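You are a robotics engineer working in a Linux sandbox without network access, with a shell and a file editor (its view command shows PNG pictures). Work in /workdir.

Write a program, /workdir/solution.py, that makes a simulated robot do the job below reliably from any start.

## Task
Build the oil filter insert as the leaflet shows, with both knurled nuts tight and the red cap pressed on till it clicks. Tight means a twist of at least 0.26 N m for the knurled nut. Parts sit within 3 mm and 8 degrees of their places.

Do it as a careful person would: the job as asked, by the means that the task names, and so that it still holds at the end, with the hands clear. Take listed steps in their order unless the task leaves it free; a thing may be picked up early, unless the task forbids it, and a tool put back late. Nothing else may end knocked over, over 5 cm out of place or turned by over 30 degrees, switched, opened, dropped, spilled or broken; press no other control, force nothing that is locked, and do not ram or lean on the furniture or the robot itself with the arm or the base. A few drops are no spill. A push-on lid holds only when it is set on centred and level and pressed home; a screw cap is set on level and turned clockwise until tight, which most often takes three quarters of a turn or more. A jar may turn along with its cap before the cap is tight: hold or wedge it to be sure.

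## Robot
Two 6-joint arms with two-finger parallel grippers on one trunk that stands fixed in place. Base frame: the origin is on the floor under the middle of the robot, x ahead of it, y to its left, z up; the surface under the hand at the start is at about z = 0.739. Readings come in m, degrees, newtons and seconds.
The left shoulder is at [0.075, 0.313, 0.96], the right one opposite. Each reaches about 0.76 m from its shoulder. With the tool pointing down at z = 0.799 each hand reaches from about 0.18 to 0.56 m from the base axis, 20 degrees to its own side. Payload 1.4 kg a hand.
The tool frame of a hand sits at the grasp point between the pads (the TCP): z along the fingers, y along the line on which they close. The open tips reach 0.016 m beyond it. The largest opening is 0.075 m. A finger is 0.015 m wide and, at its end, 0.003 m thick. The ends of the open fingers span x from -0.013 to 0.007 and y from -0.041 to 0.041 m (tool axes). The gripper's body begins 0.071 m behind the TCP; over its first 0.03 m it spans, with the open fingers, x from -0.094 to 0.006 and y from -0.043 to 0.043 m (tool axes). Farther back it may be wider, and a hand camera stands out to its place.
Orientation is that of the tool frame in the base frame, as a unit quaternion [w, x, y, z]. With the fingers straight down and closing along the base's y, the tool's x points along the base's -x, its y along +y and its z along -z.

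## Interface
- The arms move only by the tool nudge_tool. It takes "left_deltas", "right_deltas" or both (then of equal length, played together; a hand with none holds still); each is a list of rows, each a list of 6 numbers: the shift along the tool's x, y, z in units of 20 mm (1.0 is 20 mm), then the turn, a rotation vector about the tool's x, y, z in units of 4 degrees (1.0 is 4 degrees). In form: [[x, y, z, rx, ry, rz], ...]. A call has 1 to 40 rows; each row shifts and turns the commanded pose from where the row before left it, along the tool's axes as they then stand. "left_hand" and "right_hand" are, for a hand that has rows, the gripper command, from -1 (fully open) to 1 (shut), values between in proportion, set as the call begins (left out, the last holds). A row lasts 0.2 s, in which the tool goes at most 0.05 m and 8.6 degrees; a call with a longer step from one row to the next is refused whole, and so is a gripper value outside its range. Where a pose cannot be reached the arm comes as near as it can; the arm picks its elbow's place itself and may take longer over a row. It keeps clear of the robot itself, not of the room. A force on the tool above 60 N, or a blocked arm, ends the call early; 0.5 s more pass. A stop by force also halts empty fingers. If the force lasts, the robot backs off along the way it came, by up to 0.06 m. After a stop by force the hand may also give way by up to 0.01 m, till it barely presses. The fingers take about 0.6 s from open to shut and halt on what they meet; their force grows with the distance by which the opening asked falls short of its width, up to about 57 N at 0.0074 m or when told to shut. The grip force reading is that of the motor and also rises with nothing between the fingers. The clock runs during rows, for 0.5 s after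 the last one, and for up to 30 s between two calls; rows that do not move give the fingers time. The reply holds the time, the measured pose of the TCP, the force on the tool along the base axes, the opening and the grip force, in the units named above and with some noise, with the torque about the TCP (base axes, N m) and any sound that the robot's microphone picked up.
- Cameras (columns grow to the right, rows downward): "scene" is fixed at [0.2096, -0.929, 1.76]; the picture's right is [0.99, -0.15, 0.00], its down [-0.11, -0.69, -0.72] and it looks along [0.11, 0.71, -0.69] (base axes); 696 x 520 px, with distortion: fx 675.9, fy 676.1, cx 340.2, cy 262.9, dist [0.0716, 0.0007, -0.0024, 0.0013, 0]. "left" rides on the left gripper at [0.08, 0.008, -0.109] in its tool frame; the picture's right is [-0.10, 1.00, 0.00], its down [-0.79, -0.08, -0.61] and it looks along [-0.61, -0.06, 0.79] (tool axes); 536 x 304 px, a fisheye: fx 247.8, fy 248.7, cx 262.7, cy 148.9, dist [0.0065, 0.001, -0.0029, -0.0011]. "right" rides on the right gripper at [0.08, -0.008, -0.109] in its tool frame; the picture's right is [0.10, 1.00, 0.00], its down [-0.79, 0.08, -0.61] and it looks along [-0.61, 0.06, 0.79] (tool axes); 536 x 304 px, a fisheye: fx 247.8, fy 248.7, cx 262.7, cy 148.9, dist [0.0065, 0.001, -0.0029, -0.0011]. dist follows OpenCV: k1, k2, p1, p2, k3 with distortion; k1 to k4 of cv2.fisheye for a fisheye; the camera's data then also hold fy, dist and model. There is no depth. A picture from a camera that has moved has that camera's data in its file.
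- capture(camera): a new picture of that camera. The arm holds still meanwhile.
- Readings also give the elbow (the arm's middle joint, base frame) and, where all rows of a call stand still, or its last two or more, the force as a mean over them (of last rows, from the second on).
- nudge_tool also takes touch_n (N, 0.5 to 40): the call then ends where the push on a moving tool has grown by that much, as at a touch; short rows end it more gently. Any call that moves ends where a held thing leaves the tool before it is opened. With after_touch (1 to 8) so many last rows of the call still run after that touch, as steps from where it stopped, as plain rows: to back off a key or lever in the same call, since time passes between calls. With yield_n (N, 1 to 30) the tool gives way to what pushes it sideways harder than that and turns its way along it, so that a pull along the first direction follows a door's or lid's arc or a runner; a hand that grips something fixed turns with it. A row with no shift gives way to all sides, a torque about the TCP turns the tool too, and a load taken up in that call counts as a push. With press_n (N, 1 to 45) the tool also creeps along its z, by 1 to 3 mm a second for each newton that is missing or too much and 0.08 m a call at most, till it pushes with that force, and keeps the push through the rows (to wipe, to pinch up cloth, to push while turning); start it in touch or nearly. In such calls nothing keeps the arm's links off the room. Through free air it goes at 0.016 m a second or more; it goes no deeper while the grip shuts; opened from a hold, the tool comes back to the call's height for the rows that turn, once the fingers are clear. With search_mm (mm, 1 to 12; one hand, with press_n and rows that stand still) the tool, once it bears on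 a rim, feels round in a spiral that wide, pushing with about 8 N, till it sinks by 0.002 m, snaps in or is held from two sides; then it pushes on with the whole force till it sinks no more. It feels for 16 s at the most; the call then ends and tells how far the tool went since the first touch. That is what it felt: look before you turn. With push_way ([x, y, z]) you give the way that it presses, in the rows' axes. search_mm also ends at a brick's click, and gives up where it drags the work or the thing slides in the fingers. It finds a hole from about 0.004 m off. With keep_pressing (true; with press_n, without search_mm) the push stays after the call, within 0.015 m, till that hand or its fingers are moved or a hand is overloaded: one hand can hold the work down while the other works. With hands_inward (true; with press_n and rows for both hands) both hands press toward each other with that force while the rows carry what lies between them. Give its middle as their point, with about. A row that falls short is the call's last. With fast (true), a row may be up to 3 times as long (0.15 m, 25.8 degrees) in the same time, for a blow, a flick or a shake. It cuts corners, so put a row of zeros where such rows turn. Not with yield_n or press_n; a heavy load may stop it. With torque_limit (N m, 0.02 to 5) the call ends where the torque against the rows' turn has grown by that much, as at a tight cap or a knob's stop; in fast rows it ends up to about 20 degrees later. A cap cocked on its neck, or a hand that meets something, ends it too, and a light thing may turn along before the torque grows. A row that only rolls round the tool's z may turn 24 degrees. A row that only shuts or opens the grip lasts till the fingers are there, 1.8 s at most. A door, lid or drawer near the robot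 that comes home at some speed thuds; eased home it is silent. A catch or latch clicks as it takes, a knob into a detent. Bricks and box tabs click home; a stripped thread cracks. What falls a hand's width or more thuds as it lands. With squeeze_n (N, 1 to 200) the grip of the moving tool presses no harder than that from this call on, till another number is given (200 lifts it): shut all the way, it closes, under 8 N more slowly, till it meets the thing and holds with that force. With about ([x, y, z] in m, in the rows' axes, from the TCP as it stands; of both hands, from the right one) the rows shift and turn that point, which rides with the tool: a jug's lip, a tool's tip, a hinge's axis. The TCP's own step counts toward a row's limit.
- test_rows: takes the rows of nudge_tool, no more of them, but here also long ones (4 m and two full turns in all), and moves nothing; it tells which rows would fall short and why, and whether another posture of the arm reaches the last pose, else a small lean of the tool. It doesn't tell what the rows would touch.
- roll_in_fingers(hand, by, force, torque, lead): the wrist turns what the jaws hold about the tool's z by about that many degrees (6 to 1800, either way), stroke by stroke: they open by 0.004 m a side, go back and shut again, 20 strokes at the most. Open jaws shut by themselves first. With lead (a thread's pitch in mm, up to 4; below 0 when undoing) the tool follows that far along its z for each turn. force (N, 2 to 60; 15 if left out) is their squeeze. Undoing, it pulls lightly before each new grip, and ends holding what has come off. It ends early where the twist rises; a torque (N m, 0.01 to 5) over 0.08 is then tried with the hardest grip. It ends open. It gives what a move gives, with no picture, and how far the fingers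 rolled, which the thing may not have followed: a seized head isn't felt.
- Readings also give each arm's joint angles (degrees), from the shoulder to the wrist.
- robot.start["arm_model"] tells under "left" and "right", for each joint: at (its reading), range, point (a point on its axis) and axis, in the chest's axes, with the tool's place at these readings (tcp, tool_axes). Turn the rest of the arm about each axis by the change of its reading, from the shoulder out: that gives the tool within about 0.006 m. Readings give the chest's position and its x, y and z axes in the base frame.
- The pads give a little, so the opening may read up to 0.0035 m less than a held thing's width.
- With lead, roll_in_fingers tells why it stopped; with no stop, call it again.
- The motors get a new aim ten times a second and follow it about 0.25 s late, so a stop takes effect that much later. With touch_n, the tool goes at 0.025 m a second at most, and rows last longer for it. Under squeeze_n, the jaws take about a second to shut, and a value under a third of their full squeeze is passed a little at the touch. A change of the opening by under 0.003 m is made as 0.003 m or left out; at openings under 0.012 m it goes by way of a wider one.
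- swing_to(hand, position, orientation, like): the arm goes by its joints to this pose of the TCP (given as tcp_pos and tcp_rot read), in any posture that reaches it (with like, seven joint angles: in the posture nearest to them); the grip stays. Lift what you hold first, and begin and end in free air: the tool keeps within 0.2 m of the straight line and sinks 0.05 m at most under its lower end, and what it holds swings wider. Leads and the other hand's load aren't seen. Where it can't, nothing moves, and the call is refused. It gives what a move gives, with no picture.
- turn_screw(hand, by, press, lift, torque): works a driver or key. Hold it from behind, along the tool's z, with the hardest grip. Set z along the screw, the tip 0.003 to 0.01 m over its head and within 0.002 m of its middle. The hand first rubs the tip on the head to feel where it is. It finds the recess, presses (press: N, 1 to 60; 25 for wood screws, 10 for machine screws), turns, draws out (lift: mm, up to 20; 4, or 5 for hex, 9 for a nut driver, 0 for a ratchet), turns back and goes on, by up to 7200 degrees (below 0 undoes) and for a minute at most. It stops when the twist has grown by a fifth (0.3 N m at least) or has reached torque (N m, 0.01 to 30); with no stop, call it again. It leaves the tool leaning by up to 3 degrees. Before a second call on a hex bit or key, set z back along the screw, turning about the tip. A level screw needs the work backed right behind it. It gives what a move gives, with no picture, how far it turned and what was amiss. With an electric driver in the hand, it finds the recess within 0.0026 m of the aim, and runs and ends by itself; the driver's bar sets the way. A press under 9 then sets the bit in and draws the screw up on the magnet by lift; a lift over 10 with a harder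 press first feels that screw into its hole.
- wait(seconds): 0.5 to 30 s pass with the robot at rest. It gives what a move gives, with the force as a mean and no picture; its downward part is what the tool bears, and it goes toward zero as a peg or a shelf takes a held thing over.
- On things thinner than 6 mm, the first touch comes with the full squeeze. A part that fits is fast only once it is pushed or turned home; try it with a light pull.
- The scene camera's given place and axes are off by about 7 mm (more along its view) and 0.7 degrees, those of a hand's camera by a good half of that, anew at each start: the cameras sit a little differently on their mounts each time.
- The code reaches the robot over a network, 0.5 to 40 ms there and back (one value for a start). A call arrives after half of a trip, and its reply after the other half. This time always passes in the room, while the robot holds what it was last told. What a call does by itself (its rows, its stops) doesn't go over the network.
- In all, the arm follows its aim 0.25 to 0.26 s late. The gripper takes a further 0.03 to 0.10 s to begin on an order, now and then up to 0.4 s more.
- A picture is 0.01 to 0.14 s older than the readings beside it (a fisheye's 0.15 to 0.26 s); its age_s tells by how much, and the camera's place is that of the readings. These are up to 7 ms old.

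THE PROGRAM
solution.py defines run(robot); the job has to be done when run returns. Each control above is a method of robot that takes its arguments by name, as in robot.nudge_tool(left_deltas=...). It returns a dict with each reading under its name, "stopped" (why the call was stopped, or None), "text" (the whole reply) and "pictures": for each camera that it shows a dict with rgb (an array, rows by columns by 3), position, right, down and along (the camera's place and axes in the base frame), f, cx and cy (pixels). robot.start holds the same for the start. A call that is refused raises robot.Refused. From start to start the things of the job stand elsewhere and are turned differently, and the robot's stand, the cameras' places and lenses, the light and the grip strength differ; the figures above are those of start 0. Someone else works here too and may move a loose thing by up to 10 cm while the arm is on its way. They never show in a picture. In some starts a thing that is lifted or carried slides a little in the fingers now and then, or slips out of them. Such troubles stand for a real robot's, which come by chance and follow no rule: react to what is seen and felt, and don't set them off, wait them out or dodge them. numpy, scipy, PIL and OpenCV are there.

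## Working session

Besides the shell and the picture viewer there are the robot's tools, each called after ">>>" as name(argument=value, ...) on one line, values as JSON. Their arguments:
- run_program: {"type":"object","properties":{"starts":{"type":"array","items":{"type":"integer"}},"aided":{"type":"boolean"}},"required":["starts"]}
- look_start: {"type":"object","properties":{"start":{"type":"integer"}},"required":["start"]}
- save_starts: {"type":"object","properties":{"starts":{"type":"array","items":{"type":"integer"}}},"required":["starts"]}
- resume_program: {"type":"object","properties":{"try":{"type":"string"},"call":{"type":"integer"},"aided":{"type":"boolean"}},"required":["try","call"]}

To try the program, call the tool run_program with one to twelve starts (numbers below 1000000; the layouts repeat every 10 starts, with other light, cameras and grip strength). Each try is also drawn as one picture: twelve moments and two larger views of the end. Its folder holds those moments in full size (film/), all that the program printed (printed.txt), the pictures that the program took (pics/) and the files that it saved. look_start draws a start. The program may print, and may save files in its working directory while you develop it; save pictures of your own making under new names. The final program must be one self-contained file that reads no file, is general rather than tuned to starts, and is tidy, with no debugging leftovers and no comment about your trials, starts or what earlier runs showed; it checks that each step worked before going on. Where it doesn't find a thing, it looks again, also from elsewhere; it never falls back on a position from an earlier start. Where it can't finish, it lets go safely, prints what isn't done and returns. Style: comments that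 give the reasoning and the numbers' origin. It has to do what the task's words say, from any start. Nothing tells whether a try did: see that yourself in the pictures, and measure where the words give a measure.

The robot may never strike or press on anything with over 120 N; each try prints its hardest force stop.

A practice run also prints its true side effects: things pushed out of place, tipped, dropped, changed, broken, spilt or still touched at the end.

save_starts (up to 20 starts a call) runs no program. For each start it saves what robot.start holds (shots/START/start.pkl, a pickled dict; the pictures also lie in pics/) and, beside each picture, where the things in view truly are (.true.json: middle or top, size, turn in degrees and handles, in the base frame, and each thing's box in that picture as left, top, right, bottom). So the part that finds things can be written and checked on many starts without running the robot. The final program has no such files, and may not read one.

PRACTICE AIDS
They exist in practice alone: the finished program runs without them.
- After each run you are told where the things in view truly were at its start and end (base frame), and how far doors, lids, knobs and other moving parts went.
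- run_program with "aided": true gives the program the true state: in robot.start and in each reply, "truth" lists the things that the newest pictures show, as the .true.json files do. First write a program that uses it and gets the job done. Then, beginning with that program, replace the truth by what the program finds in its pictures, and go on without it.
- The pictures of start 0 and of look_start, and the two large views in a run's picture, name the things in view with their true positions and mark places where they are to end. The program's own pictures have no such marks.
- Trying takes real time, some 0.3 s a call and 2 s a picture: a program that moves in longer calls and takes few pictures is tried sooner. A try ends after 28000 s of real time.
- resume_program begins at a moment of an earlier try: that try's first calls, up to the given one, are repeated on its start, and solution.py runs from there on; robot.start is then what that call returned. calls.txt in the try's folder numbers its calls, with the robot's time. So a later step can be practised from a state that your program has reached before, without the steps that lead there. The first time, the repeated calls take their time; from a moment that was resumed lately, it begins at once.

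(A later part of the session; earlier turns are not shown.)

```bash
cd /workdir && cat src/c_parts.py src/d_hand.py src/e_model.py src/f_arm.py
```

```text
# ---------------------------------------------------------------- the kit
# For clearance, what stands on the bench is a set of posts: upright boxes with rounded corners,
# as rows of x, y, yaw, half length, half width, rounding radius and top.

def post(centre, radius, top, half=(0, 0), yaw=0.0):
    return np.array([[centre[0], centre[1], yaw, *half, radius, top]])


def ball_row(a, b, radius, count):
    return np.c_[np.linspace(a, b, count), np.full(count, radius)]


class Shape:
    """A part that is round about its z axis, measured in mm from its lowest point.

    sections are (from z, to z, radius there, radius here), circles are (z, radius) of the rims and
    colour borders that show, bores are (z, radius) of dark holes; more is any further outline.
    face is the height of the edges by which it is searched for, holds are the heights at which
    the fingers may take it, and period is the turn after which it looks and fits the same.
    """

    def __init__(self, name, sections, circles=(), bores=(), more=(), sides=None,
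                 face=0, holds=(), floor=0, period=0, paint=None, close_up=None):
        self.name, self.face, self.holds, self.period = name, face * MM, np.array(holds) * MM, period * DEG
        self.sections, self.floor, self.paint = np.array(sections, float) * MM, floor * MM, paint
        self.sides = self.sections if sides is None else self.sections[list(sides)]
        self.height, self.radius = self.sections[:, 1].max(), self.sections[:, 2:].max()
        edges = [circle_edge(r * MM, z * MM) for z, r in circles]
        edges += [circle_edge(r * MM, z * MM, brighter=1) for z, r in bores]
        self.edges = np.vstack(edges + list(more) + [np.zeros((0, 10))])
        self.close_up = self.edges if close_up is None else np.vstack(close_up)
        self.balls = np.vstack([self.section_balls(*section) for section in self.sections])

    @staticmethod
    def section_balls(low, high, *radii):
        radius, half = max(radii), (high - low) / 2
        if half >= radius:
            return ball_row((low + radius) * EZ, (high - radius) * EZ, radius, int(2 * half / radius))
        half = max(half, 3 * MM)
        centres = np.vstack([ring(r, int(r / (2 * MM)) + 3, low + half)
                             for r in np.arange(radius - half, 0, -16 * MM)] + [(low + half) * EZ])
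        return np.c_[centres, np.full(len(centres), half)]

    def width_at(self, z):
        """What the pads, 8 mm to either side of z, close on."""
        low, high = self.sections[:, :2].T
        return 2 * self.sections[(low < z + 8 * MM) & (high > z - 8 * MM), 2:].max()

    def columns(self, T, grow=0.0):
        low, high, radius = self.sections[:, 0], self.sections[:, 1], self.sections[:, 2:]
        radius = radius.max(1) if grow >= 0 else radius.min(1)
        return np.c_[T[:3, 3] + np.outer(low - grow, T[:3, 2]), np.tile(T[:3, 2], (len(low), 1)),
                     high - low + 2 * grow, radius + grow]

    def posts(self, T):
        axis, rows = T[:3, 2], []
        level = norm(axis[:2])
        for low, high, *radii in self.sections:
            middle, half = point(T, (low + high) / 2 * EZ), (high - low) / 2
            top = middle[2] + half * abs(axis[2]) + max(radii) * level
            # Seen from above, a leaning cylinder is a box whose corners are the rounder the steeper it is.
            corner = max(radii) * abs(axis[2])
            rows.append(post(middle, corner, top, (half * level, max(radii) - corner),
                             np.arctan2(axis[1], axis[0])))
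        return np.vstack(rows)

    def outline(self, view, T, others=()):
        """The edges that show in the view with the thing at T among other columns."""
        eye = point(inv(T), view.eye)
        far, bearing = np.hypot(eye[0], eye[1]) + 1e-9, np.arctan2(eye[1], eye[0])
        edges = [self.close_up if norm(eye) < 0.27 else self.edges]
        for low, high, r0, r1 in self.sides:
            grazing = (r0 + (eye[2] - low) * (r1 - r0) / (high - low)) / far
            for side in (-1, 1) if abs(grazing) < 0.9 else ():
                out = turn(2, bearing + side * np.arccos(grazing))[:, 0]
                edges.append(line_edge(out * r0 + EZ * low, out * r1 + EZ * high, out))
        outline = carried(T, np.vstack(edges))
        hiding = np.vstack([self.columns(T, -0.15 * MM), np.reshape(others, (-1, 8))])
        return outline[view.sees(outline[:, :3], hiding)]

    def tint(self, views, T, others=()):
        """About 1 where the views show the shape's paint, if it has any, with the thing at T."""
        if self.paint is None:
            return 1.0
        spots, hue = apply(T, self.paint[0]), self.paint[1]
        light = np.vstack([sample(v.light, v.pixels(spots))[v.sees(spots, others)] for v in views] + [np.ones(3)])
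        return np.median(np.log(light + DARKNESS) @ hue)


class Block(Shape):
    """A rack: a box on the bench, with its half sides and its top in mm."""

    def __init__(self, name, half, top, period):
        self.half = np.array(half) * MM
        super().__init__(name, [(0, top, min(half), min(half))], more=[box_edge(self.half, top * MM)],
                         sides=[], face=top, period=period)

    def posts(self, T):
        return post(T[:3, 3], 0, self.height, self.half, yaw_of(T))


class Thing:
    """A shape at its pose T; depth is how far it has to rise to come free of what it sits in."""

    def __init__(self, shape, T, depth=0.0):
        self.shape, self.T, self.depth = shape, T, depth

    @property
    def place(self):
        return self.T[:3, 3]


def gear_teeth():
    """24 teeth between the radii of 23 and 27 mm; the first is 4.5 degrees from the square's axis."""
    angles = (15 * np.arange(24)[:, None] + 4.5 + [-4.7, -1.7, 1.7, 4.7]).ravel() * DEG
    corners = turn(2, angles)[:, :, 0] * np.tile([23, 27, 27, 23], 24)[:, None] * MM + 14 * MM * EZ
    along = unit(np.roll(corners, -1, 0) - corners)
    return np.c_[(np.roll(corners, -1, 0) + corners) / 2, along, np.cross(along, EZ), np.zeros(96)]


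# Weights for the logarithms of red, green and blue light: the cap has 7 times as much red as green,
# and the plate's rings a third as much blue as red and green.
RED, YELLOW = np.array([1, -1, 0]) / np.log(7), np.array([0.5, 0.5, -1]) / np.log(3)
DISC_TOP = 40 * MM
PITCH_RADIUS = 60 * MM
STATIONS = ring(PITCH_RADIUS, 10, phase=np.pi / 2)[:, :2]
ROD_PLACES, SOCKETS = STATIONS[[0, 5]], STATIONS[[1, 2, 3, 4, 6, 7, 8, 9]]
BASE = Shape("base", [(8, 40, 78, 78)], circles=[(40, 78)], bores=[(40, 12.5)], sides=[],
             more=[circle_edge(8.5 * MM, DISC_TOP, s, 1) for s in SOCKETS])
BASE_FOOT = Block("base", (90, 90), 8, 90)
ROD = Shape("rod", [(0, 116, 4, 4), (116, 122, 4, 2)], circles=[(122, 2)])
RACK = Block("candle rack", (52.7, 52.7), 24, 90)
HOLDER = Block("shaft holder", (26, 84), 32, 180)
BUSH = Shape("bush", [(0, 2, 10, 12), (2, 17, 12, 12), (17, 29, 18, 17.6)], sides=[1, 2],
             circles=[(2, 12), (17, 18), (29, 17.6)], bores=[(29, 8.4)], face=29, holds=[23], floor=17)
SHAFT = Shape("shaft", [(0, 26, 7, 7), (26, 32, 12, 12), (32, 106, 9, 9), (106, 138, 7, 7),
                        (138, 151, 6, 6), (151, 161, 2.5, 2.5)], sides=[0, 1, 2, 3],
              circles=[(26, 12), (32, 12), (106, 9), (138, 7)], holds=[50, 70, 92, 122], period=90)
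CANDLE = Shape("candle", [(0, 16, 8, 8), (16, 24, 11, 11), (24, 108, 10.5, 10.5), (108, 116, 11, 11),
                          (116, 119, 7, 7), (119, 127, 7, 3)],
               circles=[(16, 11), (24, 11), (108, 11), (116, 11), (116, 7), (127, 3)], holds=[55, 78, 98, 112])
TUBE = Shape("tube", [(0, 100, 8, 8)], circles=[(0, 8), (100, 8)], bores=[(100, 5.2)], holds=[50, 70, 83, 94])
PLATE = Shape("top plate", [(0, 6, 75, 75), (6, 22, 17.5, 17.5)], circles=[(6, 75), (22, 17.5)],
              bores=[(22, 7.6)], sides=[1], face=6, holds=[15], floor=6, period=180,
              more=[circle_edge(7.6 * MM, 6 * MM, s) for s in SOCKETS]
              + [circle_edge(r * MM, 6 * MM, s) for s in ROD_PLACES for r in (4.6, 9.3)],
              paint=(np.vstack([ring(7 * MM, 6, 6 * MM) + [*s, 0] for s in ROD_PLACES]), YELLOW))
NUT = Shape("nut", [(0, 3.5, 8.5, 8.5), (3.5, 16, 13, 12.8)], circles=[(3.5, 13), (16, 12.8)],
            bores=[(16, 4.2)], sides=[1], face=16, holds=[9])
GEAR_HOLE = box_edge((5.7 * MM, 5.7 * MM), 14 * MM, 1, 0.8 * MM)
GEAR = Shape("gear", [(0, 14, 27, 27)], circles=[(14, 24)], sides=[], face=14, holds=[8], period=90,
             more=[GEAR_HOLE], close_up=[GEAR_HOLE, gear_teeth()])
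CAP = Shape("cap", [(0, 13, 9, 9), (13, 15, 9, 7)], circles=[(0, 9), (13, 9)], sides=[0], face=13, holds=[8],
            paint=(ring(5 * MM, 8, 15 * MM), RED))
STOWAGE = {  # what each rack holds: shape, where its foot is, and how deep it sits, in mm
    RACK: [(CANDLE, (x, y, 8), 16) for x in (-28, 28) for y in (-28, 28)],
    HOLDER: [(SHAFT, (0, 0, 6), 26), (TUBE, (0, -58, 32), 23), (TUBE, (0, 58, 32), 23)]}


# ---------------------------------------------------------------- the hand
# Tool frame, mm. The spans are those of the robot's description; the fingers' taper, the
# camera's stalk and the motor were measured in pictures of one hand taken by the other.

OPEN = 75 * MM
FINGER = np.array([  # corners of one finger: x, thickness from the pad outward, z
    [4, 0, 16], [-3, -0.6, 16], [4, 2, 16], [-3, 2, 16], [7, 0, 8], [7, 3, 8], [7, 23, -54],
    [7, 23, -66], [7, 3, -66], [-90, 3, -66], [-90, 23, -66], [-90, 3, -60], [-90, 23, -60]]) * MM
BODY = grid([-94, 7], [-43, 43], [-60, -125]) * MM
FINGER_EDGES = np.array([  # the edges of a finger that the hand's camera sees against the room
    [[7, 2.4, 11], [7, 5.9, -8]], [[7, 6.6, -14], [7, 15.1, -34]], [[-8, -0.6, 9], [-52, 2.6, -36]]]) * MM


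def hand_blockers(width, camera):
    """Fingers and body as convex pieces (rows of plane equations) in the camera's frame."""
    pieces = [(FINGER + EY * width / 2) * [1, side, 1] for side in (-1, 1)] + [BODY]
    planes = [ConvexHull(apply(inv(camera), corners)).equations for corners in pieces]
    return [np.unique(p.round(6), axis=0) - [0, 0, 0, 0.5 * MM] for p in planes]


def finger_outline(width):
    edges = []
    for side in (-1, 1):
        for (a, b), out in zip(FINGER_EDGES, (1, 1, -1)):
            a, b = ((p + EY * width / 2) * [1, side, 1] for p in (a, b))
            edges.append(line_edge(a, b, EY * side * out, 1, 1.5 * MM))
    return np.vstack(edges)


# For clearance the hand is a set of balls: rows of x, y, z and radius.
FINGER_BALLS = np.vstack([  # z, thickness there, and the x of both edges
    ball_row([front - t / 2, t / 2, z], [back + t / 2, t / 2, z], t / 2, count)
    for z, t, front, back, count in [
        (14.5, 3, 5, -4, 2), (9, 3.2, 7, -9, 3), (2, 4.4, 7, -16, 4), (-6, 5.8, 7, -24, 5),
        (-15, 7.5, 7, -33, 5), (-25, 11, 7, -43, 5), (-36, 16, 7, -56, 5), (-52, 23, 7, -95, 7)]]) * MM
BODY_BALLS = np.vstack(
    [ball_row([1, -38, z], [1, 38, z], 6, 7) for z in (-70, -95)]                    # the rail's edges
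    + [ball_row([x, -28, -84], [x, 28, -84], 18, 3) for x in (-15, -46, -78)]        # the rail
    + [ball_row([-44, 0, -120], [-44, 0, -170], 38, 3),                              # the motors
       ball_row([0, 0, -122], [66, 0, -122], 10, 6),                                 # the stalk
       ball_row([88, -9, -120], [88, 9, -120], 17, 3)]) * MM                         # the camera


def hand_balls(width):
    finger = FINGER_BALLS + [0, width / 2, 0, 0]
    return np.vstack([finger, finger * [1, -1, 1, 1], BODY_BALLS])

# ---------------------------------------------------------------- calibration

class ArmModel:
    """Where an arm's tool and camera truly are in the world, given its joint readings.

    Unknown are the arm's stand (6), the zero of each joint (6), the camera's place on the tool (6)
    and the sag of the pitch joints (3). They are fitted to sightings of the base and the fingers.
    """
    SPREAD = np.r_[[60 * MM] * 2, 12 * MM, [0.5 * DEG] * 2, 6 * DEG, [3 * DEG] * 6,
                   [5 * MM] * 3, [0.6 * DEG] * 3, [1.5 * DEG] * 3]
    PLAY = 0.07 * DEG  # what stays unexplained at each joint, from one posture to the next

    def __init__(self, stand, mount):
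        self.given_stand, self.given_mount = stand, mount
        self.x, self.sightings, self.fingers = np.zeros(21), [], []
        self.trim, self.trim_at = np.zeros(6), np.zeros(6)
        self.solve()

    def bend(self, q):
        """True joint angles less their readings. The trim only holds near where it was seen."""
        bend = self.x[6:12] + self.trim * np.exp(-((q - self.trim_at) ** 2).sum(-1, keepdims=True)
                                                 / (12 * DEG) ** 2)
        bend[..., 1:4] += self.x[18:] * sag_levers(q)
        return bend

    def links(self, q):
        T, points, axes = chain(q + self.bend(q))
        return self.stand @ T, apply(self.stand, points), axes @ self.stand[:3, :3].T

    def tool(self, q):
        return self.links(q)[0]

    def camera(self, q):
        return self.tool(q) @ self.mount

    def joints(self, T):
        """The readings at which the tool is at T, and the room that the joints then have."""
        true = joints_for(inv(self.stand) @ T)
        q = true - self.bend(true - self.x[6:12])
        return q, np.minimum(joint_room(q), (true[..., 2] - STRETCHED) / 3)

    def rates(self, q):
        """How the base would seem to move with each unknown (6 x 21), and the covariance of
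        that motion which comes from the joints' play."""
        T, points, axes = self.links(q)
        joints = motion_per_joint(points, axes, 0)
        frames = ((np.eye(3), self.stand[:3, 3]), (T[:3, :3], point(T, self.mount[:3, 3])))
        stand, mount = (np.c_[np.vstack([R, 0 * R]), motion_per_joint(at, R.T, 0)] for R, at in frames)
        J = np.c_[stand, joints, mount, joints[:, 1:4] * sag_levers(q)]
        return J, joints @ joints.T * self.PLAY ** 2

    def base_belief(self, q):
        J, play = self.rates(q)
        return np.linalg.inv(J @ self.covariance @ J.T + 2 * play + np.eye(6) * 1e-8)

    def news(self, q):
        """How much a sighting of the base from q would tell."""
        J, play = self.rates(q)
        play += np.eye(6) * 1e-7
        return np.linalg.slogdet(J @ self.covariance @ J.T + play)[1] - np.linalg.slogdet(play)[1]

    def add_base(self, q, camera, fit):
        self.sightings.append((q, inv(camera) @ fit.T, fit.H, fit.g))
        self.solve()

    def add_fingers(self, camera, fit):
        self.fingers.append((inv(camera) @ fit.T, fit.H, fit.g))
        self.solve()

    def solve(self):
        self.trim = np.zeros(6)
        for _ in range(3):
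            self.stand = moved(self.given_stand, self.x[:6])
            self.mount = moved(self.given_mount, self.x[12:18])
            A = np.diag(self.SPREAD ** -2)
            b = A @ self.x
            for seen, H, g in self.fingers:
                J = np.c_[np.zeros((6, 12)), np.eye(6), np.zeros((6, 3))]
                J[:3, 15:18] = np.cross(np.eye(3), -self.mount[:3, 3]).T
                soft = np.linalg.inv(np.eye(6) + H @ FINGER_DOUBT)
                A += J.T @ soft @ H @ J
                b += J.T @ soft @ (H @ offset(self.mount @ seen, np.eye(4)) + g)
            for q, seen, H, g in self.sightings:
                J, play = self.rates(q)
                soft = np.linalg.inv(np.eye(6) + H @ play)
                pull = soft @ (H @ offset(self.camera(q) @ seen, np.eye(4)) + g)
                A += J.T @ soft @ H @ J
                b += J.T @ pull
            self.covariance = np.linalg.inv(A)
            self.x = self.x - self.covariance @ b
        if self.sightings:
            self.trim, self.trim_at = -self.PLAY ** 2 * J[:, 6:12].T @ pull, q


FINGER_DOUBT = np.diag(np.r_[0.3 * MM, 0.2 * MM, 0.7 * MM, [0.25 * DEG] * 3] ** 2)


def coarse_base(view, reach):
    """The base's rough pose, at most reach from the world's origin, by its nine dark holes."""
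    holes = np.c_[np.vstack([SOCKETS, [0, 0]]), np.full(9, DISC_TOP)]
    radii = np.array([0, 1, 1, 1, 1]) * np.r_[[12.5] * 8, 20][:, None] * MM
    spots = holes[:, None] + radii[..., None] * ring(1.0, 4)[[0, 0, 1, 2, 3]]
    side = np.arange(-reach, reach + MM, 3 * MM)
    shifts = grid(side, side, [0.0])
    grey = cv2.GaussianBlur(view.light.mean(2), (0, 0), 1.2) + DARKNESS
    best = (-np.inf, None)
    for yaw, nearer in itertools.product(np.arange(-15, 16, 5) * DEG, (-0.08, 0, 0.08)):
        T = upright(nearer * view.eye, yaw)
        light = sample(grey, view.pixels(apply(T, spots) + shifts[:, None, None]))
        score = np.clip(1 - light[..., 0] / np.sort(light[..., 1:])[..., 1], -0.5, 1).mean(1)
        if score.max() > best[0]:
            best = (score.max(), shifted(T, shifts[score.argmax()]))
    return best[1]

# ---------------------------------------------------------------- one arm

class Arm:
    """Moves one arm in the world. Postures q are joint readings, with the right arm's signs."""
    ROW_SHIFT, ROW_TURN = 28 * MM, 6 * DEG  # well inside a row's limits of 50 mm and 8.6 degrees
    # Friction lets a motor trail its aim by up to SLACK, and its gears let the link trail the
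    # motor by up to LASH. Both were measured by moving the joints to and fro.
    SLACK = np.array([0.12, 0.3, 0.2, 0.17, 0.17, 0.15]) * DEG
    LASH = np.array([0.115, 0, 0, 0, 0.07, 0.04]) * DEG
    REST = 3  # still rows at the end of a move; with fewer the arm is still swinging when read

    def __init__(self, robot, name, world):
        self.robot, self.name, self.side = robot, name, 1 if name == "left" else -1
        self.foot = np.array(robot.start["chest position"]) + [0.06, 0.3 * self.side, 0]
        self.lash, self.opening = np.zeros(6), OPEN
        self.read(robot.start)
        self.forget_aim()
        self.first_picture = robot.start["pictures"][name]
        mount = inv(self.read_pose) @ given_pose(self.first_picture)
        self.model = ArmModel(pose(self.foot - world), mount)
        self.held, self.grip = None, None  # the thing in the fingers, and its pose in the tool's frame

    def read(self, reply):
        """Takes in a reply. Joint angles and tool pose are both rounded, so they are merged."""
        self.reply = reply
        self.width = reply[self.name + "_width"]
        w, *xyz = reply[self.name + "_tcp_rot"]
        self.read_pose = pose(reply[self.name + "_tcp_pos"], Rotation.from_quat([*xyz, w]).as_matrix())
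        q = np.delete(reply[self.name + "_joint angles"], 2) * DEG
        if self.side > 0:
            q = q * [-1, 1, 1, 1, -1, -1] + [0, 0, 0, 0, np.pi, 0]
        T, points, axes = chain(q)
        J = motion_per_joint(points, axes, T[:3, 3])
        rounding = np.diag(np.r_[[0.1 * MM] * 3, [0.04 * DEG] * 3] ** 2) / (0.035 * DEG) ** 2
        self.motors = q + J.T @ np.linalg.solve(J @ J.T + rounding, offset(self.read_pose, shifted(T, self.foot)))

    @property
    def q(self):
        return self.motors - self.lash

    @property
    def lead(self):
        return self.slack + self.lash

    @property
    def tool(self):
        return self.model.tool(self.q)

    def send(self, postures, opening=None, **options):
        """One row for each posture. Returns why the robot stopped early, if it did."""
        if opening is not None:
            self.opening = opening
            options[self.name + "_hand"] = float(np.clip(1 - 2 * opening / OPEN, -1, 1))
        for first in range(0, len(postures), 40):
            part = np.vstack([self.aim, postures[first:first + 40]])
            T = chain(part)[0]
            steps = inv(T[:-1]) @ T[1:]
            rows = np.c_[steps[:, :3, 3] / (20 * MM), rot_log(steps[:, :3, :3]) / (4 * DEG)]
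            options[self.name + "_deltas"] = rows.round(5).tolist()
            before = self.motors
            self.read(self.robot.nudge_tool(**options))
            self.take_up(part, before)
            if self.reply["stopped"]:
                self.forget_aim()
                return self.reply["stopped"]
        return None

    def take_up(self, aims, before):
        """Keeps track of slack and lash along a path of aims, which moved the motors from before."""
        path = []
        for aim in aims[1:]:
            self.aim, self.slack = aim, np.clip(self.slack + aim - self.aim, -self.SLACK, self.SLACK)
            path.append(aim - self.slack)
        for step in np.diff([before, *(path - path[-1] + self.motors)], axis=0):
            self.lash = np.clip(self.lash + step, -self.LASH, self.LASH)

    def forget_aim(self):
        """After a stop, the robot aims at where the arm is."""
        self.aim, (self.slack, self.droop) = self.motors, np.zeros((2, 6))

    @property
    def target(self):
        """Where the tool would be if nothing touched it."""
        return self.model.tool(self.aim - self.lead - self.droop)

    def rest(self, rows=1, **options):
        return self.send([self.aim] * rows, **options)

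    def rows_to(self, a, b):
        """Postures from a to b that start and end gently."""
        T = chain(np.linspace(a, b, 9))[0]
        steps = inv(T[:-1]) @ T[1:]
        count = 8 * max(norm(steps[:, :3, 3], axis=1).max() / self.ROW_SHIFT,
                        norm(rot_log(steps[:, :3, :3]), axis=1).max() / self.ROW_TURN)
        speed = np.r_[0.3, 0.7, np.ones(int(count)), 0.7, 0.3]
        return list(a + np.outer(np.cumsum(speed) / speed.sum(), b - a))

    def follow(self, corners, **options):
        """Goes through free air by way of these postures."""
        corners = [self.aim, *corners]
        rows = [q for a, b in zip(corners, corners[1:]) for q in self.rows_to(a, b)]
        stopped = self.send(rows + rows[-1:] * self.REST, **options)
        if not stopped and abs(self.q - self.aim).max() > 4 * DEG:
            stopped = "the arm fell short"
            self.forget_aim()
        # The robot's own aim is not told, and rounding lets this copy of it drift.
        self.aim = self.aim + (0.1 if self.held else 0.4) * (self.q + self.lead - self.aim)
        self.droop = self.aim - self.lead - self.q
        return stopped

    def line(self, T, start, step):
        """Poses along the straight line from the pose start to T."""
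        d = offset(T, start)
        count = int(max(norm(d[:3]) / step, norm(d[3:]) / self.ROW_TURN) + 0.999) or 1
        return [moved(start, d * k / count) for k in range(1, count + 1)]

    def trace(self, poses, **options):
        """Takes the tool through the poses, one a row, with the aim leading by the dead band."""
        q, room = self.model.joints(np.array([self.target, *poses]))
        if room[1:].min() < min(room[0], 0) - 1 * DEG:
            raise Trouble(f"the {self.name} arm does not reach there")
        rows, lead, most = [], self.lead, self.SLACK + self.LASH
        for posture, step in zip(q[1:], np.diff(q, axis=0)):
            lead = np.clip(lead + 8 * step, -most, most)
            rows.append(self.aim - self.lead + posture - q[0] + lead)
        return self.send(rows + rows[-1:] * self.REST, **options)

    def glide(self, T, step=8 * MM, **options):
        """Goes along a straight line to T, by at most step a row."""
        return self.trace(self.line(T, self.target, step), **options)

    def settle(self, T, at=(0, 0, 0), within=0.7 * MM, tries=4):
        """In free air, glides to T until the point at of the tool is where it is meant to be."""
        for _ in range(tries):
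            self.droop = np.clip(self.aim - self.lead - self.q, -1.5 * DEG, 1.5 * DEG)
            if norm((point(T, at) - point(self.tool, at)) * [1, 1, 0.4]) < within:
                break
            self.glide(T, 4 * MM)

    def view(self, picture):
        return View(picture, self.model.camera(self.q), hand_blockers(self.width, self.model.mount))

    def look(self):
        """A new picture. It is a quarter of a second old, so the arm first stands that long."""
        self.read(self.robot.wait(seconds=0.5))
        return self.view(self.robot.capture(camera=self.name)["pictures"][self.name])

    def balls(self, q, width, loaded=True):
        """The hand, the arm's links and the held thing as balls in the world, for each posture."""
        T, points, _ = self.model.links(q)
        own = hand_balls(width)
        if self.held and loaded:
            load = self.held.shape.balls
            own = np.vstack([own, np.c_[apply(self.grip, load[:, :3]), load[:, 3]]])
        centres = np.concatenate([apply(T, own[:, :3]), LINK_BALLS @ points[..., 1:5, :]], -2)
        return centres, np.r_[own[:, 3], [45 * MM] * len(LINK_BALLS)]


# Balls on the links, as blends of shoulder, elbow, wrist and the hand's hub.
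LINK_BALLS = np.vstack([np.linspace([0.4, 0.6, 0, 0], [0, 1, 0, 0], 2),
                        np.linspace([0, 0.8, 0.2, 0], [0, 0, 1, 0], 5), [0, 0, 0.5, 0.5]])
```

```bash
cd /workdir && cat src/g_space.py src/h_bench.py src/i_plan.py src/j_job.py
```

```text
# ---------------------------------------------------------------- clearance and routes

def post_gaps(centres, radii, posts):
    """The least gap between each set of balls (sets x balls x 3) and each post, up to 4 cm."""
    gaps = np.full((len(centres), len(posts)), 40 * MM)
    x, y, z = np.moveaxis(centres.astype(np.float32), -1, 0)
    reach = (radii + 40 * MM).astype(np.float32)
    for k, (px, py, yaw, length, width, radius, top) in enumerate(posts.tolist()):
        size = reach + (radius + np.hypot(length, width))
        i, j = np.nonzero((z - reach < top) & (abs(x - px) < size) & (abs(y - py) < size))
        if len(i):
            dx, dy, up = x[i, j] - px, y[i, j] - py, z[i, j] - top
            u = abs(dx * np.cos(yaw) + dy * np.sin(yaw)) - length
            v = abs(dy * np.cos(yaw) - dx * np.sin(yaw)) - width
            out = corner_gap(u, v) - radius
            np.minimum.at(gaps[:, k], i, corner_gap(out, up) - radii[j])
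    return gaps


def corner_gap(u, v):
    return np.hypot(np.maximum(u, 0), np.maximum(v, 0)) + np.minimum(np.maximum(u, v), 0)


class Space:
    """The room that an arm has among the posts and beside the other arm."""
    APART = 30 * MM  # the robot stops short of its own limbs at about half of this

    def __init__(self, arm, posts, other=None, loaded=True):
        self.arm, self.posts, self.other, self.loaded = arm, posts, other, loaded
        self.others = None
        if other:
            centres, radii = other.balls(other.q, other.width)
            self.others = centres[radii > 7 * MM], radii[radii > 7 * MM] + self.APART

    def beside(self, thing):
        return Space(self.arm, np.vstack([self.posts, thing.shape.posts(thing.T)]), self.other, False)

    def gaps(self, q, width):
        """For each posture: the gap to each post, under the fingers, under the rest, to the other arm."""
        centres, radii = self.arm.balls(q, width, self.loaded)
        under = centres[..., 2] - radii
        fingers = 2 * len(FINGER_BALLS)
        apart = np.full(len(q), 40 * MM)
        if self.others:
            big = radii > 7 * MM
            between = cdist(centres[:, big].reshape(-1, 3), self.others[0]) - self.others[1]
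            apart = (between.min(1).reshape(len(q), -1) - radii[big]).min(1)
        return np.c_[post_gaps(centres, radii, self.posts), under[:, :fingers].min(1),
                     under[:, fingers:].min(1), apart]

    def clearance(self, q, width):
        return self.gaps(np.atleast_2d(q), width).min(1)

    def route(self, goal, width, rng):
        """Corner postures of a short clear way to goal, as wide as can be had, or None."""
        ends = np.array([self.arm.q, goal])
        for count, margin in ((0, 14), (150, 14), (600, 12), (600, 8), (1500, 5)):
            way = self.way_among(ends, self.cloud(ends, count, rng), width, margin * MM)
            if way:
                return way
        return None

    def cloud(self, ends, count, rng):
        """Postures straight above and behind the two ends, and count more about the way between."""
        T = self.arm.model.tool(ends[0] + np.outer(rng.uniform(-0.3, 1.3, count + 1).clip(0, 1), ends[1] - ends[0]))
        size = rng.uniform(0.15, 1, (len(T), 1))
        shift = rng.uniform([-0.16, -0.1, -0.03], [0.03, 0.1, 0.22], (len(T), 3)) * size
        swing = Rotation.from_rotvec(rng.normal([0, -0.2, 0], [0.2, 0.3, 0.4], (len(T), 3)) * size)
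        poses = [*pose(T[:, :3, 3] + shift, swing.as_matrix() @ T[:, :3, :3])]
        for T in self.arm.model.tool(ends):
            backward = -unit(T[:3, 2] * [1, 1, 0])
            poses += [shifted(T, (up * EZ + back * backward) * MM)
                      for up, back in grid([0, 20, 45, 80, 130], [0, 20, 50, 100])]
        q, room = self.arm.model.joints(np.array(poses))
        return q[room > 1 * DEG]

    def way_among(self, ends, cloud, width, margin):
        """The shortest way through the cloud is tested leg by leg, and a leg that fails is struck
        out. Near its two ends the way may be as tight as these ends are."""
        tight = self.clearance(ends, width) - 2 * MM
        stride = lambda a, b: norm((a - b) * LEVERS, axis=-1)

        def clear(q):
            return self.clearance(q, width) >= np.minimum((tight + 0.1 * stride(q[:, None], ends)).min(1), margin)

        nodes = np.vstack([ends, cloud[clear(cloud)]])
        cost = stride(nodes[:, None], nodes) + 0.05  # each corner costs as much as 5 cm
        passed = set()
        for _ in range(len(cloud)):
            before = dijkstra(cost, indices=1, return_predecessors=True)[1]
            way = [0]
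            while before[way[-1]] >= 0:
                way.append(before[way[-1]])
            if way[-1] != 1:
                break
            for a, b in zip(way, way[1:]):
                leg = np.linspace(nodes[a], nodes[b], int(cost[a, b] / (10 * MM)))
                if (a, b) not in passed and not (clear(leg[::5]).all() and clear(leg).all()):
                    cost[a, b] = cost[b, a] = 0  # no leg
                    break
                passed.add((a, b))
            else:
                return list(nodes[way[1:]])
        return None


LEVERS = np.array([0.55, 0.5, 0.45, 0.28, 0.22, 0.14])  # about how far the hand goes with each joint


# ---------------------------------------------------------------- the bench as the robot knows it

WORK_AREA = ((-0.25, -0.46), (0.22, 0.495))  # the part of the bench that belongs to this job


class Bench:
    """Both arms, what they have found on the bench, and the ways of looking at it."""
    FIRST_GUESS = np.array([0.53, 0.07, 0.737])  # the middle of the bench's work area, in the robot's frame
    ABOVE_ALL = 0.2  # the tallest part in its rack is 0.167 high

    def __init__(self, robot):
        self.rng = np.random.default_rng(0)
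        self.arms = [Arm(robot, name, self.FIRST_GUESS) for name in ("left", "right")]
        self.things = [Thing(BASE, np.eye(4)), Thing(BASE_FOOT, np.eye(4))]
        self.things += [Thing(ROD, upright([*place, DISC_TOP])) for place in ROD_PLACES]
        self.views = []
        # Until the bench has been looked over, the hands stay above all of it and short of its back.
        self.fences = np.vstack([post((0, 0), 2.0, self.ABOVE_ALL), post((0.6, 0), 0, 0.5, (0.5, 2))])

    def other(self, arm):
        return self.arms[arm is self.arms[0]]

    def posts(self, arm, without=()):
        stand = arm.model.stand
        # The robot's own platform is 0.24 x 0.84 m and ends 0.067 m under the shoulders.
        platform = post(point(stand, [-0.02, -0.3 * arm.side, 0]), 20 * MM, stand[2, 3] - 0.05,
                        (0.12, 0.42), yaw_of(stand))
        return np.vstack([platform, self.fences] + [t.shape.posts(t.T) for t in self.standing(without)])

    def standing(self, without=()):
        return [t for t in self.things if t not in without and all(t is not arm.held for arm in self.arms)]

    def space(self, arm, without=()):
        return Space(arm, self.posts(arm, without), self.other(arm))

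    def go(self, arm, goal, opening=None):
        """Takes the arm to a posture. The fingers change to opening at whichever end has room."""
        space = self.space(arm)
        early = opening if opening and space.clearance(arm.q, opening) > 10 * MM else None
        corners = space.route(goal, early or arm.width, self.rng)
        if corners is None:
            raise Trouble(f"the {arm.name} arm finds no clear way")
        stopped = arm.follow(corners, opening=early)
        if stopped:
            raise Trouble(f"the {arm.name} arm was stopped: {stopped}")
        if opening != early:
            arm.rest(3, opening=opening)

    def outlooks(self, arm, low, high, count=4000):
        """Postures with the tool between the corners low and high, turned in many ways."""
        place = self.rng.uniform(low, high, (count, 3))
        away = place - arm.model.stand[:3, 3]
        swing, lean, roll = self.rng.uniform([-60, 0, -50], [60, 65, 50], (count, 3)).T * DEG
        R = attitude(np.arctan2(away[:, 1], away[:, 0]) + swing, lean) @ turn(2, roll)
        q, room = arm.model.joints(pose(place, R))
        return q[room > 4 * DEG]

    def roomy(self, arm, q):
        return q[self.space(arm).clearance(q, OPEN) > 20 * MM]

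    def in_sight(self, arm, q, points, border=12):
        """Which points the hand's camera would have in its picture at each posture, and from how far."""
        lens = View(arm.first_picture, np.eye(4), hand_blockers(arm.width, arm.model.mount))
        seen = apply(inv(arm.model.camera(q)), points)
        sight = lens.framed(lens.pixels(seen), border)
        sight[sight] = lens.sees(seen[sight])
        return sight, norm(seen, axis=-1)

    def columns(self, without=()):
        """All that can hide something from a camera."""
        for arm in self.arms:
            if arm.held:
                arm.held.T = arm.tool @ arm.grip
        return np.vstack([t.shape.columns(shifted(t.T, -2 * MM * EZ), MM) for t in self.things if t not in without])

    def sight_base(self, arm, view):
        """Improves the arm's model, and with it the view's pose, where the view shows the base."""
        prior, columns = arm.model.base_belief(arm.q), self.columns()
        doubt = np.sqrt(np.diag(np.linalg.inv(prior)))[:3].max()
        start = coarse_base(view, min(3 * doubt + 6 * MM, 0.15)) if doubt > 2 * MM else np.eye(4)
        fit = Fit([view], lambda v, T: BASE.outline(v, T, carry_columns(T, columns)), np.eye(4), prior, start,
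                  (7, 5, 3, 2, 1.5, 1.5) if doubt > 2 * MM else (3, 2, 1.5, 1.5))
        if fit.count < 60 or fit.support < 0.6:
            return False
        arm.model.add_base(arm.q, view.T, fit)
        view.T = arm.model.camera(arm.q)
        return True

    def sight_fingers(self, arm, views):
        """The fingers in the hand's own pictures tell how its camera sits."""
        own = [View(view.picture, arm.model.mount) for view in views]
        outline = lambda view, T: carried(T, finger_outline(arm.width))
        side = np.arange(-12, 13) * MM
        start, _ = best_shift(own[:3], outline, np.eye(4), grid(side, side, side[::2]))
        fit = Fit(own, outline, np.eye(4), belief(6 * MM, 0.6 * DEG), start)
        if fit.support < 0.5:
            raise Trouble(f"the {arm.name} camera does not show the fingers")
        arm.model.add_fingers(arm.model.mount, fit)

    def calibrate(self, arm, wanted=9):
        """Looks at the base from the postures that tell the most about the arm."""
        views = []
        for _ in range(3 * wanted):
            # Until the base has been seen, its place is in doubt by a hand's width.
            rim = ring(80 * MM, 8, DISC_TOP) * (1 if views else [1.6, 2, 1])
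            q = self.outlooks(arm, [-0.3, -0.35, 0.23], [0.06, 0.35, 0.36], 20000)
            eye = arm.model.camera(q)[:, :3, 3] - DISC_TOP * EZ
            q = q[(norm(eye, axis=1) < 0.43) & (eye[:, 2] > 0.58 * norm(eye, axis=1))]
            q = self.roomy(arm, q[np.argsort(-self.in_sight(arm, q, rim)[0].sum(1))[:80]])
            q = q[:50 if views else 1]
            gain = [arm.model.news(posture) - norm((posture - arm.q) * LEVERS) for posture in q]
            self.go(arm, q[np.argmax(gain)])
            view = arm.look()
            if self.sight_base(arm, view):
                views.append((arm.q, view))
            if len(views) == wanted:
                break
        else:
            raise Trouble(f"the {arm.name} camera does not find the base")
        self.sight_fingers(arm, [view for _, view in views])
        for q, view in views:
            view.T = arm.model.camera(q)
            self.views.append(view)

    def survey(self, arm, spots, times=2, most=8):
        """Takes pictures until each of the spots has been seen that many times from near by."""
        seen = np.zeros(len(spots))
        for view in self.views:
            seen += view.sees(spots, self.columns()) & (norm(spots - view.eye, axis=1) < 0.45)
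        low, high = spots[:, 1].min() - 0.1, spots[:, 1].max() + 0.1
        q = self.roomy(arm, self.outlooks(arm, [-0.32, low, 0.23], [0.08, high, 0.34]))
        sight, far = self.in_sight(arm, q, spots)
        sight &= (far < 0.45) & (arm.model.camera(q)[:, 2:3, 3] - spots[:, 2] > 0.55 * far)
        eyes = arm.model.camera(q)[:, :3, 3]
        for _ in range(most):
            gain = sight @ np.maximum(times - seen, 0) ** 2
            if gain.max() < 0.02 * len(spots):
                break
            best = np.argmax(gain * (1 - 0.3 * norm((q - arm.q) * LEVERS, axis=1)))
            self.go(arm, q[best])
            view = arm.look()
            self.sight_base(arm, view)
            self.views.append(view)
            seen += sight[best]
            sight[norm(eyes - eyes[best], axis=1) < 60 * MM] = False

    def find(self, shape, views, count=1, zone=WORK_AREA):
        """Adds to the things up to count more of this shape that stand upright in the zone."""
        columns, found = self.columns(), []
        face = shape.edges[abs(shape.edges[:, 2] - shape.face) < MM]
        yaws = np.arange(0, shape.period + 1e-6, 1.25 * MM / norm(face[:, :2], axis=1).max())
        on_bench = belief([3 * MM, 3 * MM, 0.3 * MM], [1e-4, 1e-4, 3 * DEG if shape.period else 1e-4])
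        for T in Chart(views, *zone, shape.face, columns).matches(face, yaws, count + 4, shape.paint):
            near = [view for view in views if norm(view.eye - T[:3, 3]) < 0.48]
            fit = Fit(near, lambda v, T: shape.outline(v, T, columns), T, on_bench, windows=(3, 2, 1.5))
            others = np.vstack([t.shape.posts(t.T) for t in self.standing()])
            free = post_gaps(fit.T[None, None, :3, 3], np.array([shape.radius]), others).min() > -3 * MM
            if len(found) < count and free and fit.support > 0.5 and shape.tint(near, fit.T, columns) > 0.55:
                found.append(Thing(shape, fit.T))
                self.things.append(found[-1])
        return found

    def take_stock(self):
        """Finds the racks with what they hold, the loose parts, and the leaflet behind them."""
        for rack in self.find(RACK, self.views, 2) + self.find(HOLDER, self.views):
            self.things += [Thing(shape, rack.T @ pose(np.array(place) * MM), depth * MM)
                            for shape, place, depth in STOWAGE[rack.shape]]
        for shape, count in ((PLATE, 1), (GEAR, 1), (BUSH, 1), (NUT, 2), (CAP, 1)):
            self.find(shape, self.views, count)
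        # The leaflet is 0.42 m wide and leans back by 25 degrees or more: a flight of steps covers it.
        foot = line_edge(-0.21 * EY, 0.21 * EY, EX)
        T = Chart(self.views, (0.04, -0.45), (0.3, 0.45), 0, self.columns()).matches(
            foot, np.arange(-25, 25, 0.4) * DEG, 1)[0]
        steps = [post(point(T, [0.2 + 0.02 * k, 0, 0]), 0, 0.043 * (k + 1), (0.2, 0.215), yaw_of(T)) for k in range(7)]
        # Left and right of the work area lie the things of other jobs, the taller ones toward the back.
        (_, right), (_, left) = WORK_AREA
        self.fences = np.vstack(steps + [post((x, y), 0, top, (0.25, 0.3))
                                         for y in (right - 0.28, left + 0.31) for x, top in ((0, 0.04), (0.31, 0.15))])

    def stand_aside(self, arm):
        place = arm.model.stand[:3, 3] * [1, 1, 0] + [0.27, 0.17 * arm.side, 0.3]
        goal = arm.model.joints(pose(place, attitude(30 * DEG * arm.side, 25 * DEG)))[0]
        if abs(goal - arm.q).max() > 3 * DEG:
            self.go(arm, goal)

    def get_ready(self):
        for arm in self.arms:
            place = arm.tool[:3, 3]
            arm.glide(pose([*place[:2], max(place[2], 0.26)], attitude(0, 12 * DEG)), 20 * MM, opening=OPEN)
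        for arm in self.arms:
            self.stand_aside(arm)
        for arm in self.arms:
            self.calibrate(arm)
            if arm is self.arms[0]:
                other = self.other(arm)
                other.model.given_stand = pose(point(arm.model.stand, other.foot - arm.foot))
                other.model.solve()
            ys = np.arange(0, 0.5, 0.04) * arm.side
            self.survey(arm, grid(np.arange(-0.24, 0.17, 0.04), ys, [0.015]))
            self.stand_aside(arm)


# ---------------------------------------------------------------- choosing grasps
# A grasp is given by the height along the part, the lean from its axis, and the spin about it.

LEANS, SPINS = np.arange(0, 66, 5) * DEG, np.arange(48) * 7.5 * DEG
WIDE, NARROW = 6.5 * MM, 4 * MM  # gap between each open finger and the part: on taking, on letting go


def grasp_poses(shape):
    """Tool poses in the part's frame (holds x leans x spins)."""
    poses = []
    for hold in shape.holds:
        # Near its top, a part is taken by the middle of the finger's tip; lower down, by the whole pad.
        ahead = 8 * MM if hold > shape.height - 16 * MM else 2 * MM
        tip = (16 * MM - ahead) * np.cos(LEANS) + 5 * MM * np.sin(LEANS)
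        height = np.maximum(hold, shape.floor + tip + 2.5 * MM)
        poses.append(pose(height[:, None, None] * EZ, attitude(SPINS, LEANS[:, None])) @ pose([MM, 0, -ahead]))
    return np.array(poses)


def discomfort(gaps, room):
    """0 with 6 mm to spare all round and 10 degrees at each joint; about 1 for each that is used up."""
    cost = (np.clip(1 - gaps / (6 * MM), 0, None) ** 2).sum(-1) + np.clip(1 - room / (10 * DEG), 0, None) ** 2
    return np.where((gaps.min(-1) > 0.5 * MM) & (room > 0), cost, np.inf)


def rate_poses(space, tools, rise, opening):
    """The cost of each tool pose, from which the tool also has to go straight up by rise."""
    q, room = space.arm.model.joints(tools)
    room = np.minimum(room, space.arm.model.joints(shifted(tools, rise * EZ))[1])
    cost = np.full(room.shape, np.inf)
    if (room > 0).any():
        q = q[room > 0]
        # The wrist is calibrated best about its middle.
        twist = 0.04 * ((q[:, 4] - np.pi / 2) ** 2 + q[:, 5] ** 2)
        cost[room > 0] = discomfort(space.gaps(q, opening), room[room > 0]) + twist
    return cost


def rate_grasps(space, thing, gap):
    """The cost of each grasp on a thing where it is, or where it is to go."""
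    shape = thing.shape
    space = space.beside(thing)
    return np.array([rate_poses(space, thing.T @ tools, thing.depth + FREE, shape.width_at(hold) + 2 * gap)
                     for hold, tools in zip(shape.holds, grasp_poses(shape))])


FREE = 8 * MM  # how far above its seat's mouth a part begins and ends its way


def best_grasp(shape, taking, leaving):
    """The cost and the index of the grasp that suits both taking and leaving a part best."""
    alike = round(2 * np.pi / shape.period) if shape.period else len(SPINS)
    leaving = np.tile(leaving.reshape(*leaving.shape[:2], alike, -1).min(2), alike)
    # A steep camera tells places best, and a low hold gives the part's foot a short lever.
    cost = taking + leaving + 0.3 * (LEANS[:, None] - 20 * DEG) ** 2 + 6 * shape.holds[:, None, None]
    return cost.min(), np.unravel_index(cost.argmin(), cost.shape)


def way_out(space, T, opening):
    """A pose straight behind or above T at which the open fingers are well clear of everything."""
    start = space.clearance(space.arm.model.joints(T)[0], opening)[0]
    lengths, options = np.arange(5, 101, 5) * MM, []
    for up, back in ((1, 0), (1, 1), (0, 1), (-0.4, 1)):
        poses = shifted(T, lengths[:, None] * unit(up * EZ - back * T[:3, 2]))
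        q, room = space.arm.model.joints(poses)
        gaps = space.clearance(q, opening)
        open_way = np.logical_and.accumulate((room > 0) & (gaps > min(start, 4 * MM) - MM))
        merit = np.minimum(gaps, 15 * MM) - 0.1 * abs(lengths - 45 * MM) + 0.01 * np.minimum(room, 5 * DEG)
        options += zip(merit[open_way], poses[open_way])
    if not options:
        raise Trouble("the hand has no way out")
    return max(options, key=lambda option: option[0])[1]


# ---------------------------------------------------------------- the job

class Job(Bench):
    def clear_way_for(self, arm):
        self.stand_aside(self.other(arm))

    def plan(self, things, seat):
        """The arm, the one of the things and the grasp that serve best for this seat."""
        options = []
        for arm in self.arms:
            leaving = rate_grasps(Space(arm, self.posts(arm)), seat, NARROW)
            for thing in things:
                taking = rate_grasps(Space(arm, self.posts(arm, [thing])), thing, WIDE)
                options.append((*best_grasp(seat.shape, taking, leaving), arm, thing))
        cost, index, arm, thing = min(options, key=lambda option: option[0])
        if cost == np.inf:
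            raise Trouble(f"no hand can bring the {seat.shape.name} to its place")
        return arm, thing, grasp_poses(seat.shape)[index], seat.shape.width_at(seat.shape.holds[index[0]])

    def measure(self, thing, view, spread):
        shape, columns = thing.shape, self.columns([thing])
        outline = lambda v, T: shape.outline(v, T, columns)
        side = np.arange(-4, 4.1, 0.5) * MM
        start, _ = best_shift([view], outline, thing.T, grid(side, side, [0.0]))
        return Fit([view], outline, thing.T, belief([spread, spread, 0.5 * MM], [2e-3, 2e-3, 5 * DEG if shape.period else 1e-4]),
                   start, (3, 2, 1.5, 1.5))

    def take(self, arm, thing, grasp, width):
        opening = width + 2 * WIDE
        self.clear_way_for(arm)
        near = way_out(self.space(arm), thing.T @ grasp, opening)
        self.go(arm, arm.model.joints(near)[0], opening=opening)
        fit = self.measure(thing, arm.look(), 1.2 * MM)
        thing.T = fit.T
        arm.glide(thing.T @ grasp)
        arm.settle(thing.T @ grasp, within=MM)
        arm.rest(6, opening=0)
        if abs(arm.width - width) > 5 * MM:
            raise Trouble(f"the fingers missed the {thing.shape.name}")
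        arm.held, arm.grip = thing, inv(arm.tool) @ thing.T
        arm.grip[1, 3] = 0
        arm.glide(shifted(arm.tool, (thing.depth + FREE + 3 * MM) * EZ), 4 * MM)

    def in_hand(self, arm, view):
        thing, columns = arm.held, self.columns([arm.held])
        pivot = pose(point(inv(arm.grip), [0, 0, 0]))
        outline = lambda v, T: thing.shape.outline(v, T @ inv(pivot), columns)
        prior = belief([MM, 0.7 * MM, MM], np.array([0.7, 2, 0.7]) * DEG, arm.tool[:3, :3])
        expected = arm.tool @ arm.grip @ pivot
        slid, _ = best_shift([view], outline, expected, np.outer(np.arange(-30, 3.1, 0.5) * MM, expected[:3, 2]))
        fit, other = (Fit([view], outline, T, prior) for T in (expected, slid))
        fit = other if other.support > fit.support + 0.04 else fit
        arm.grip = inv(arm.tool) @ fit.T @ inv(pivot)
        return fit

    def bring(self, arm, seat):
        shape = seat.shape
        spins = np.arange(0, 2 * np.pi - 1e-6, shape.period or 5 * DEG)
        goals = seat.T @ pose(R=turn(2, spins))
        cost = rate_poses(Space(arm, self.posts(arm), loaded=False), goals @ inv(arm.grip), seat.depth + FREE,
                          arm.width + 2 * NARROW)
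        if cost.min() == np.inf:
            raise Trouble(f"the {shape.name} is held so that it cannot be set in")
        goal = goals[cost.argmin()]
        self.go(arm, arm.model.joints(shifted(goal, (seat.depth + FREE) * EZ) @ inv(arm.grip))[0])
        return goal

    def put(self, arm, seat):
        goal = self.bring(arm, seat)
        view = arm.look()
        self.sight_base(arm, view)
        self.in_hand(arm, view)
        above = lambda height: shifted(goal, height * EZ) @ inv(arm.grip)
        miss = lambda: offset(arm.tool @ arm.grip, goal)
        arm.settle(above(seat.depth + 3 * MM), arm.grip[:3, 3])
        note('hover', miss())
        arm.glide(above(seat.depth - 9 * MM), 2 * MM)
        note('in', miss())
        if miss()[2] > seat.depth - 4 * MM:
            t = np.linspace(0, 1, 34)
            spiral = np.c_[t * np.cos(t * 6 * np.pi), t * np.sin(t * 6 * np.pi), 0 * t] * 6 * MM
            arm.trace([*shifted(above(seat.depth - 7 * MM), spiral), above(seat.depth - 9 * MM)])
            note('spiral', miss())
        if miss()[2] > seat.depth - 4 * MM:
            raise Trouble("not in")
        arm.glide(above(-6 * MM), 3 * MM)
        note('home', miss(), arm.reply[arm.name + '_ft_force'])
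        return goal

    def let_go(self, arm, T):
        arm.glide(arm.tool)
        arm.rest(4, opening=arm.width + 2 * NARROW + 2 * MM)
        arm.held.T, arm.held = T, None
        arm.glide(way_out(self.space(arm), arm.tool, arm.opening))
```

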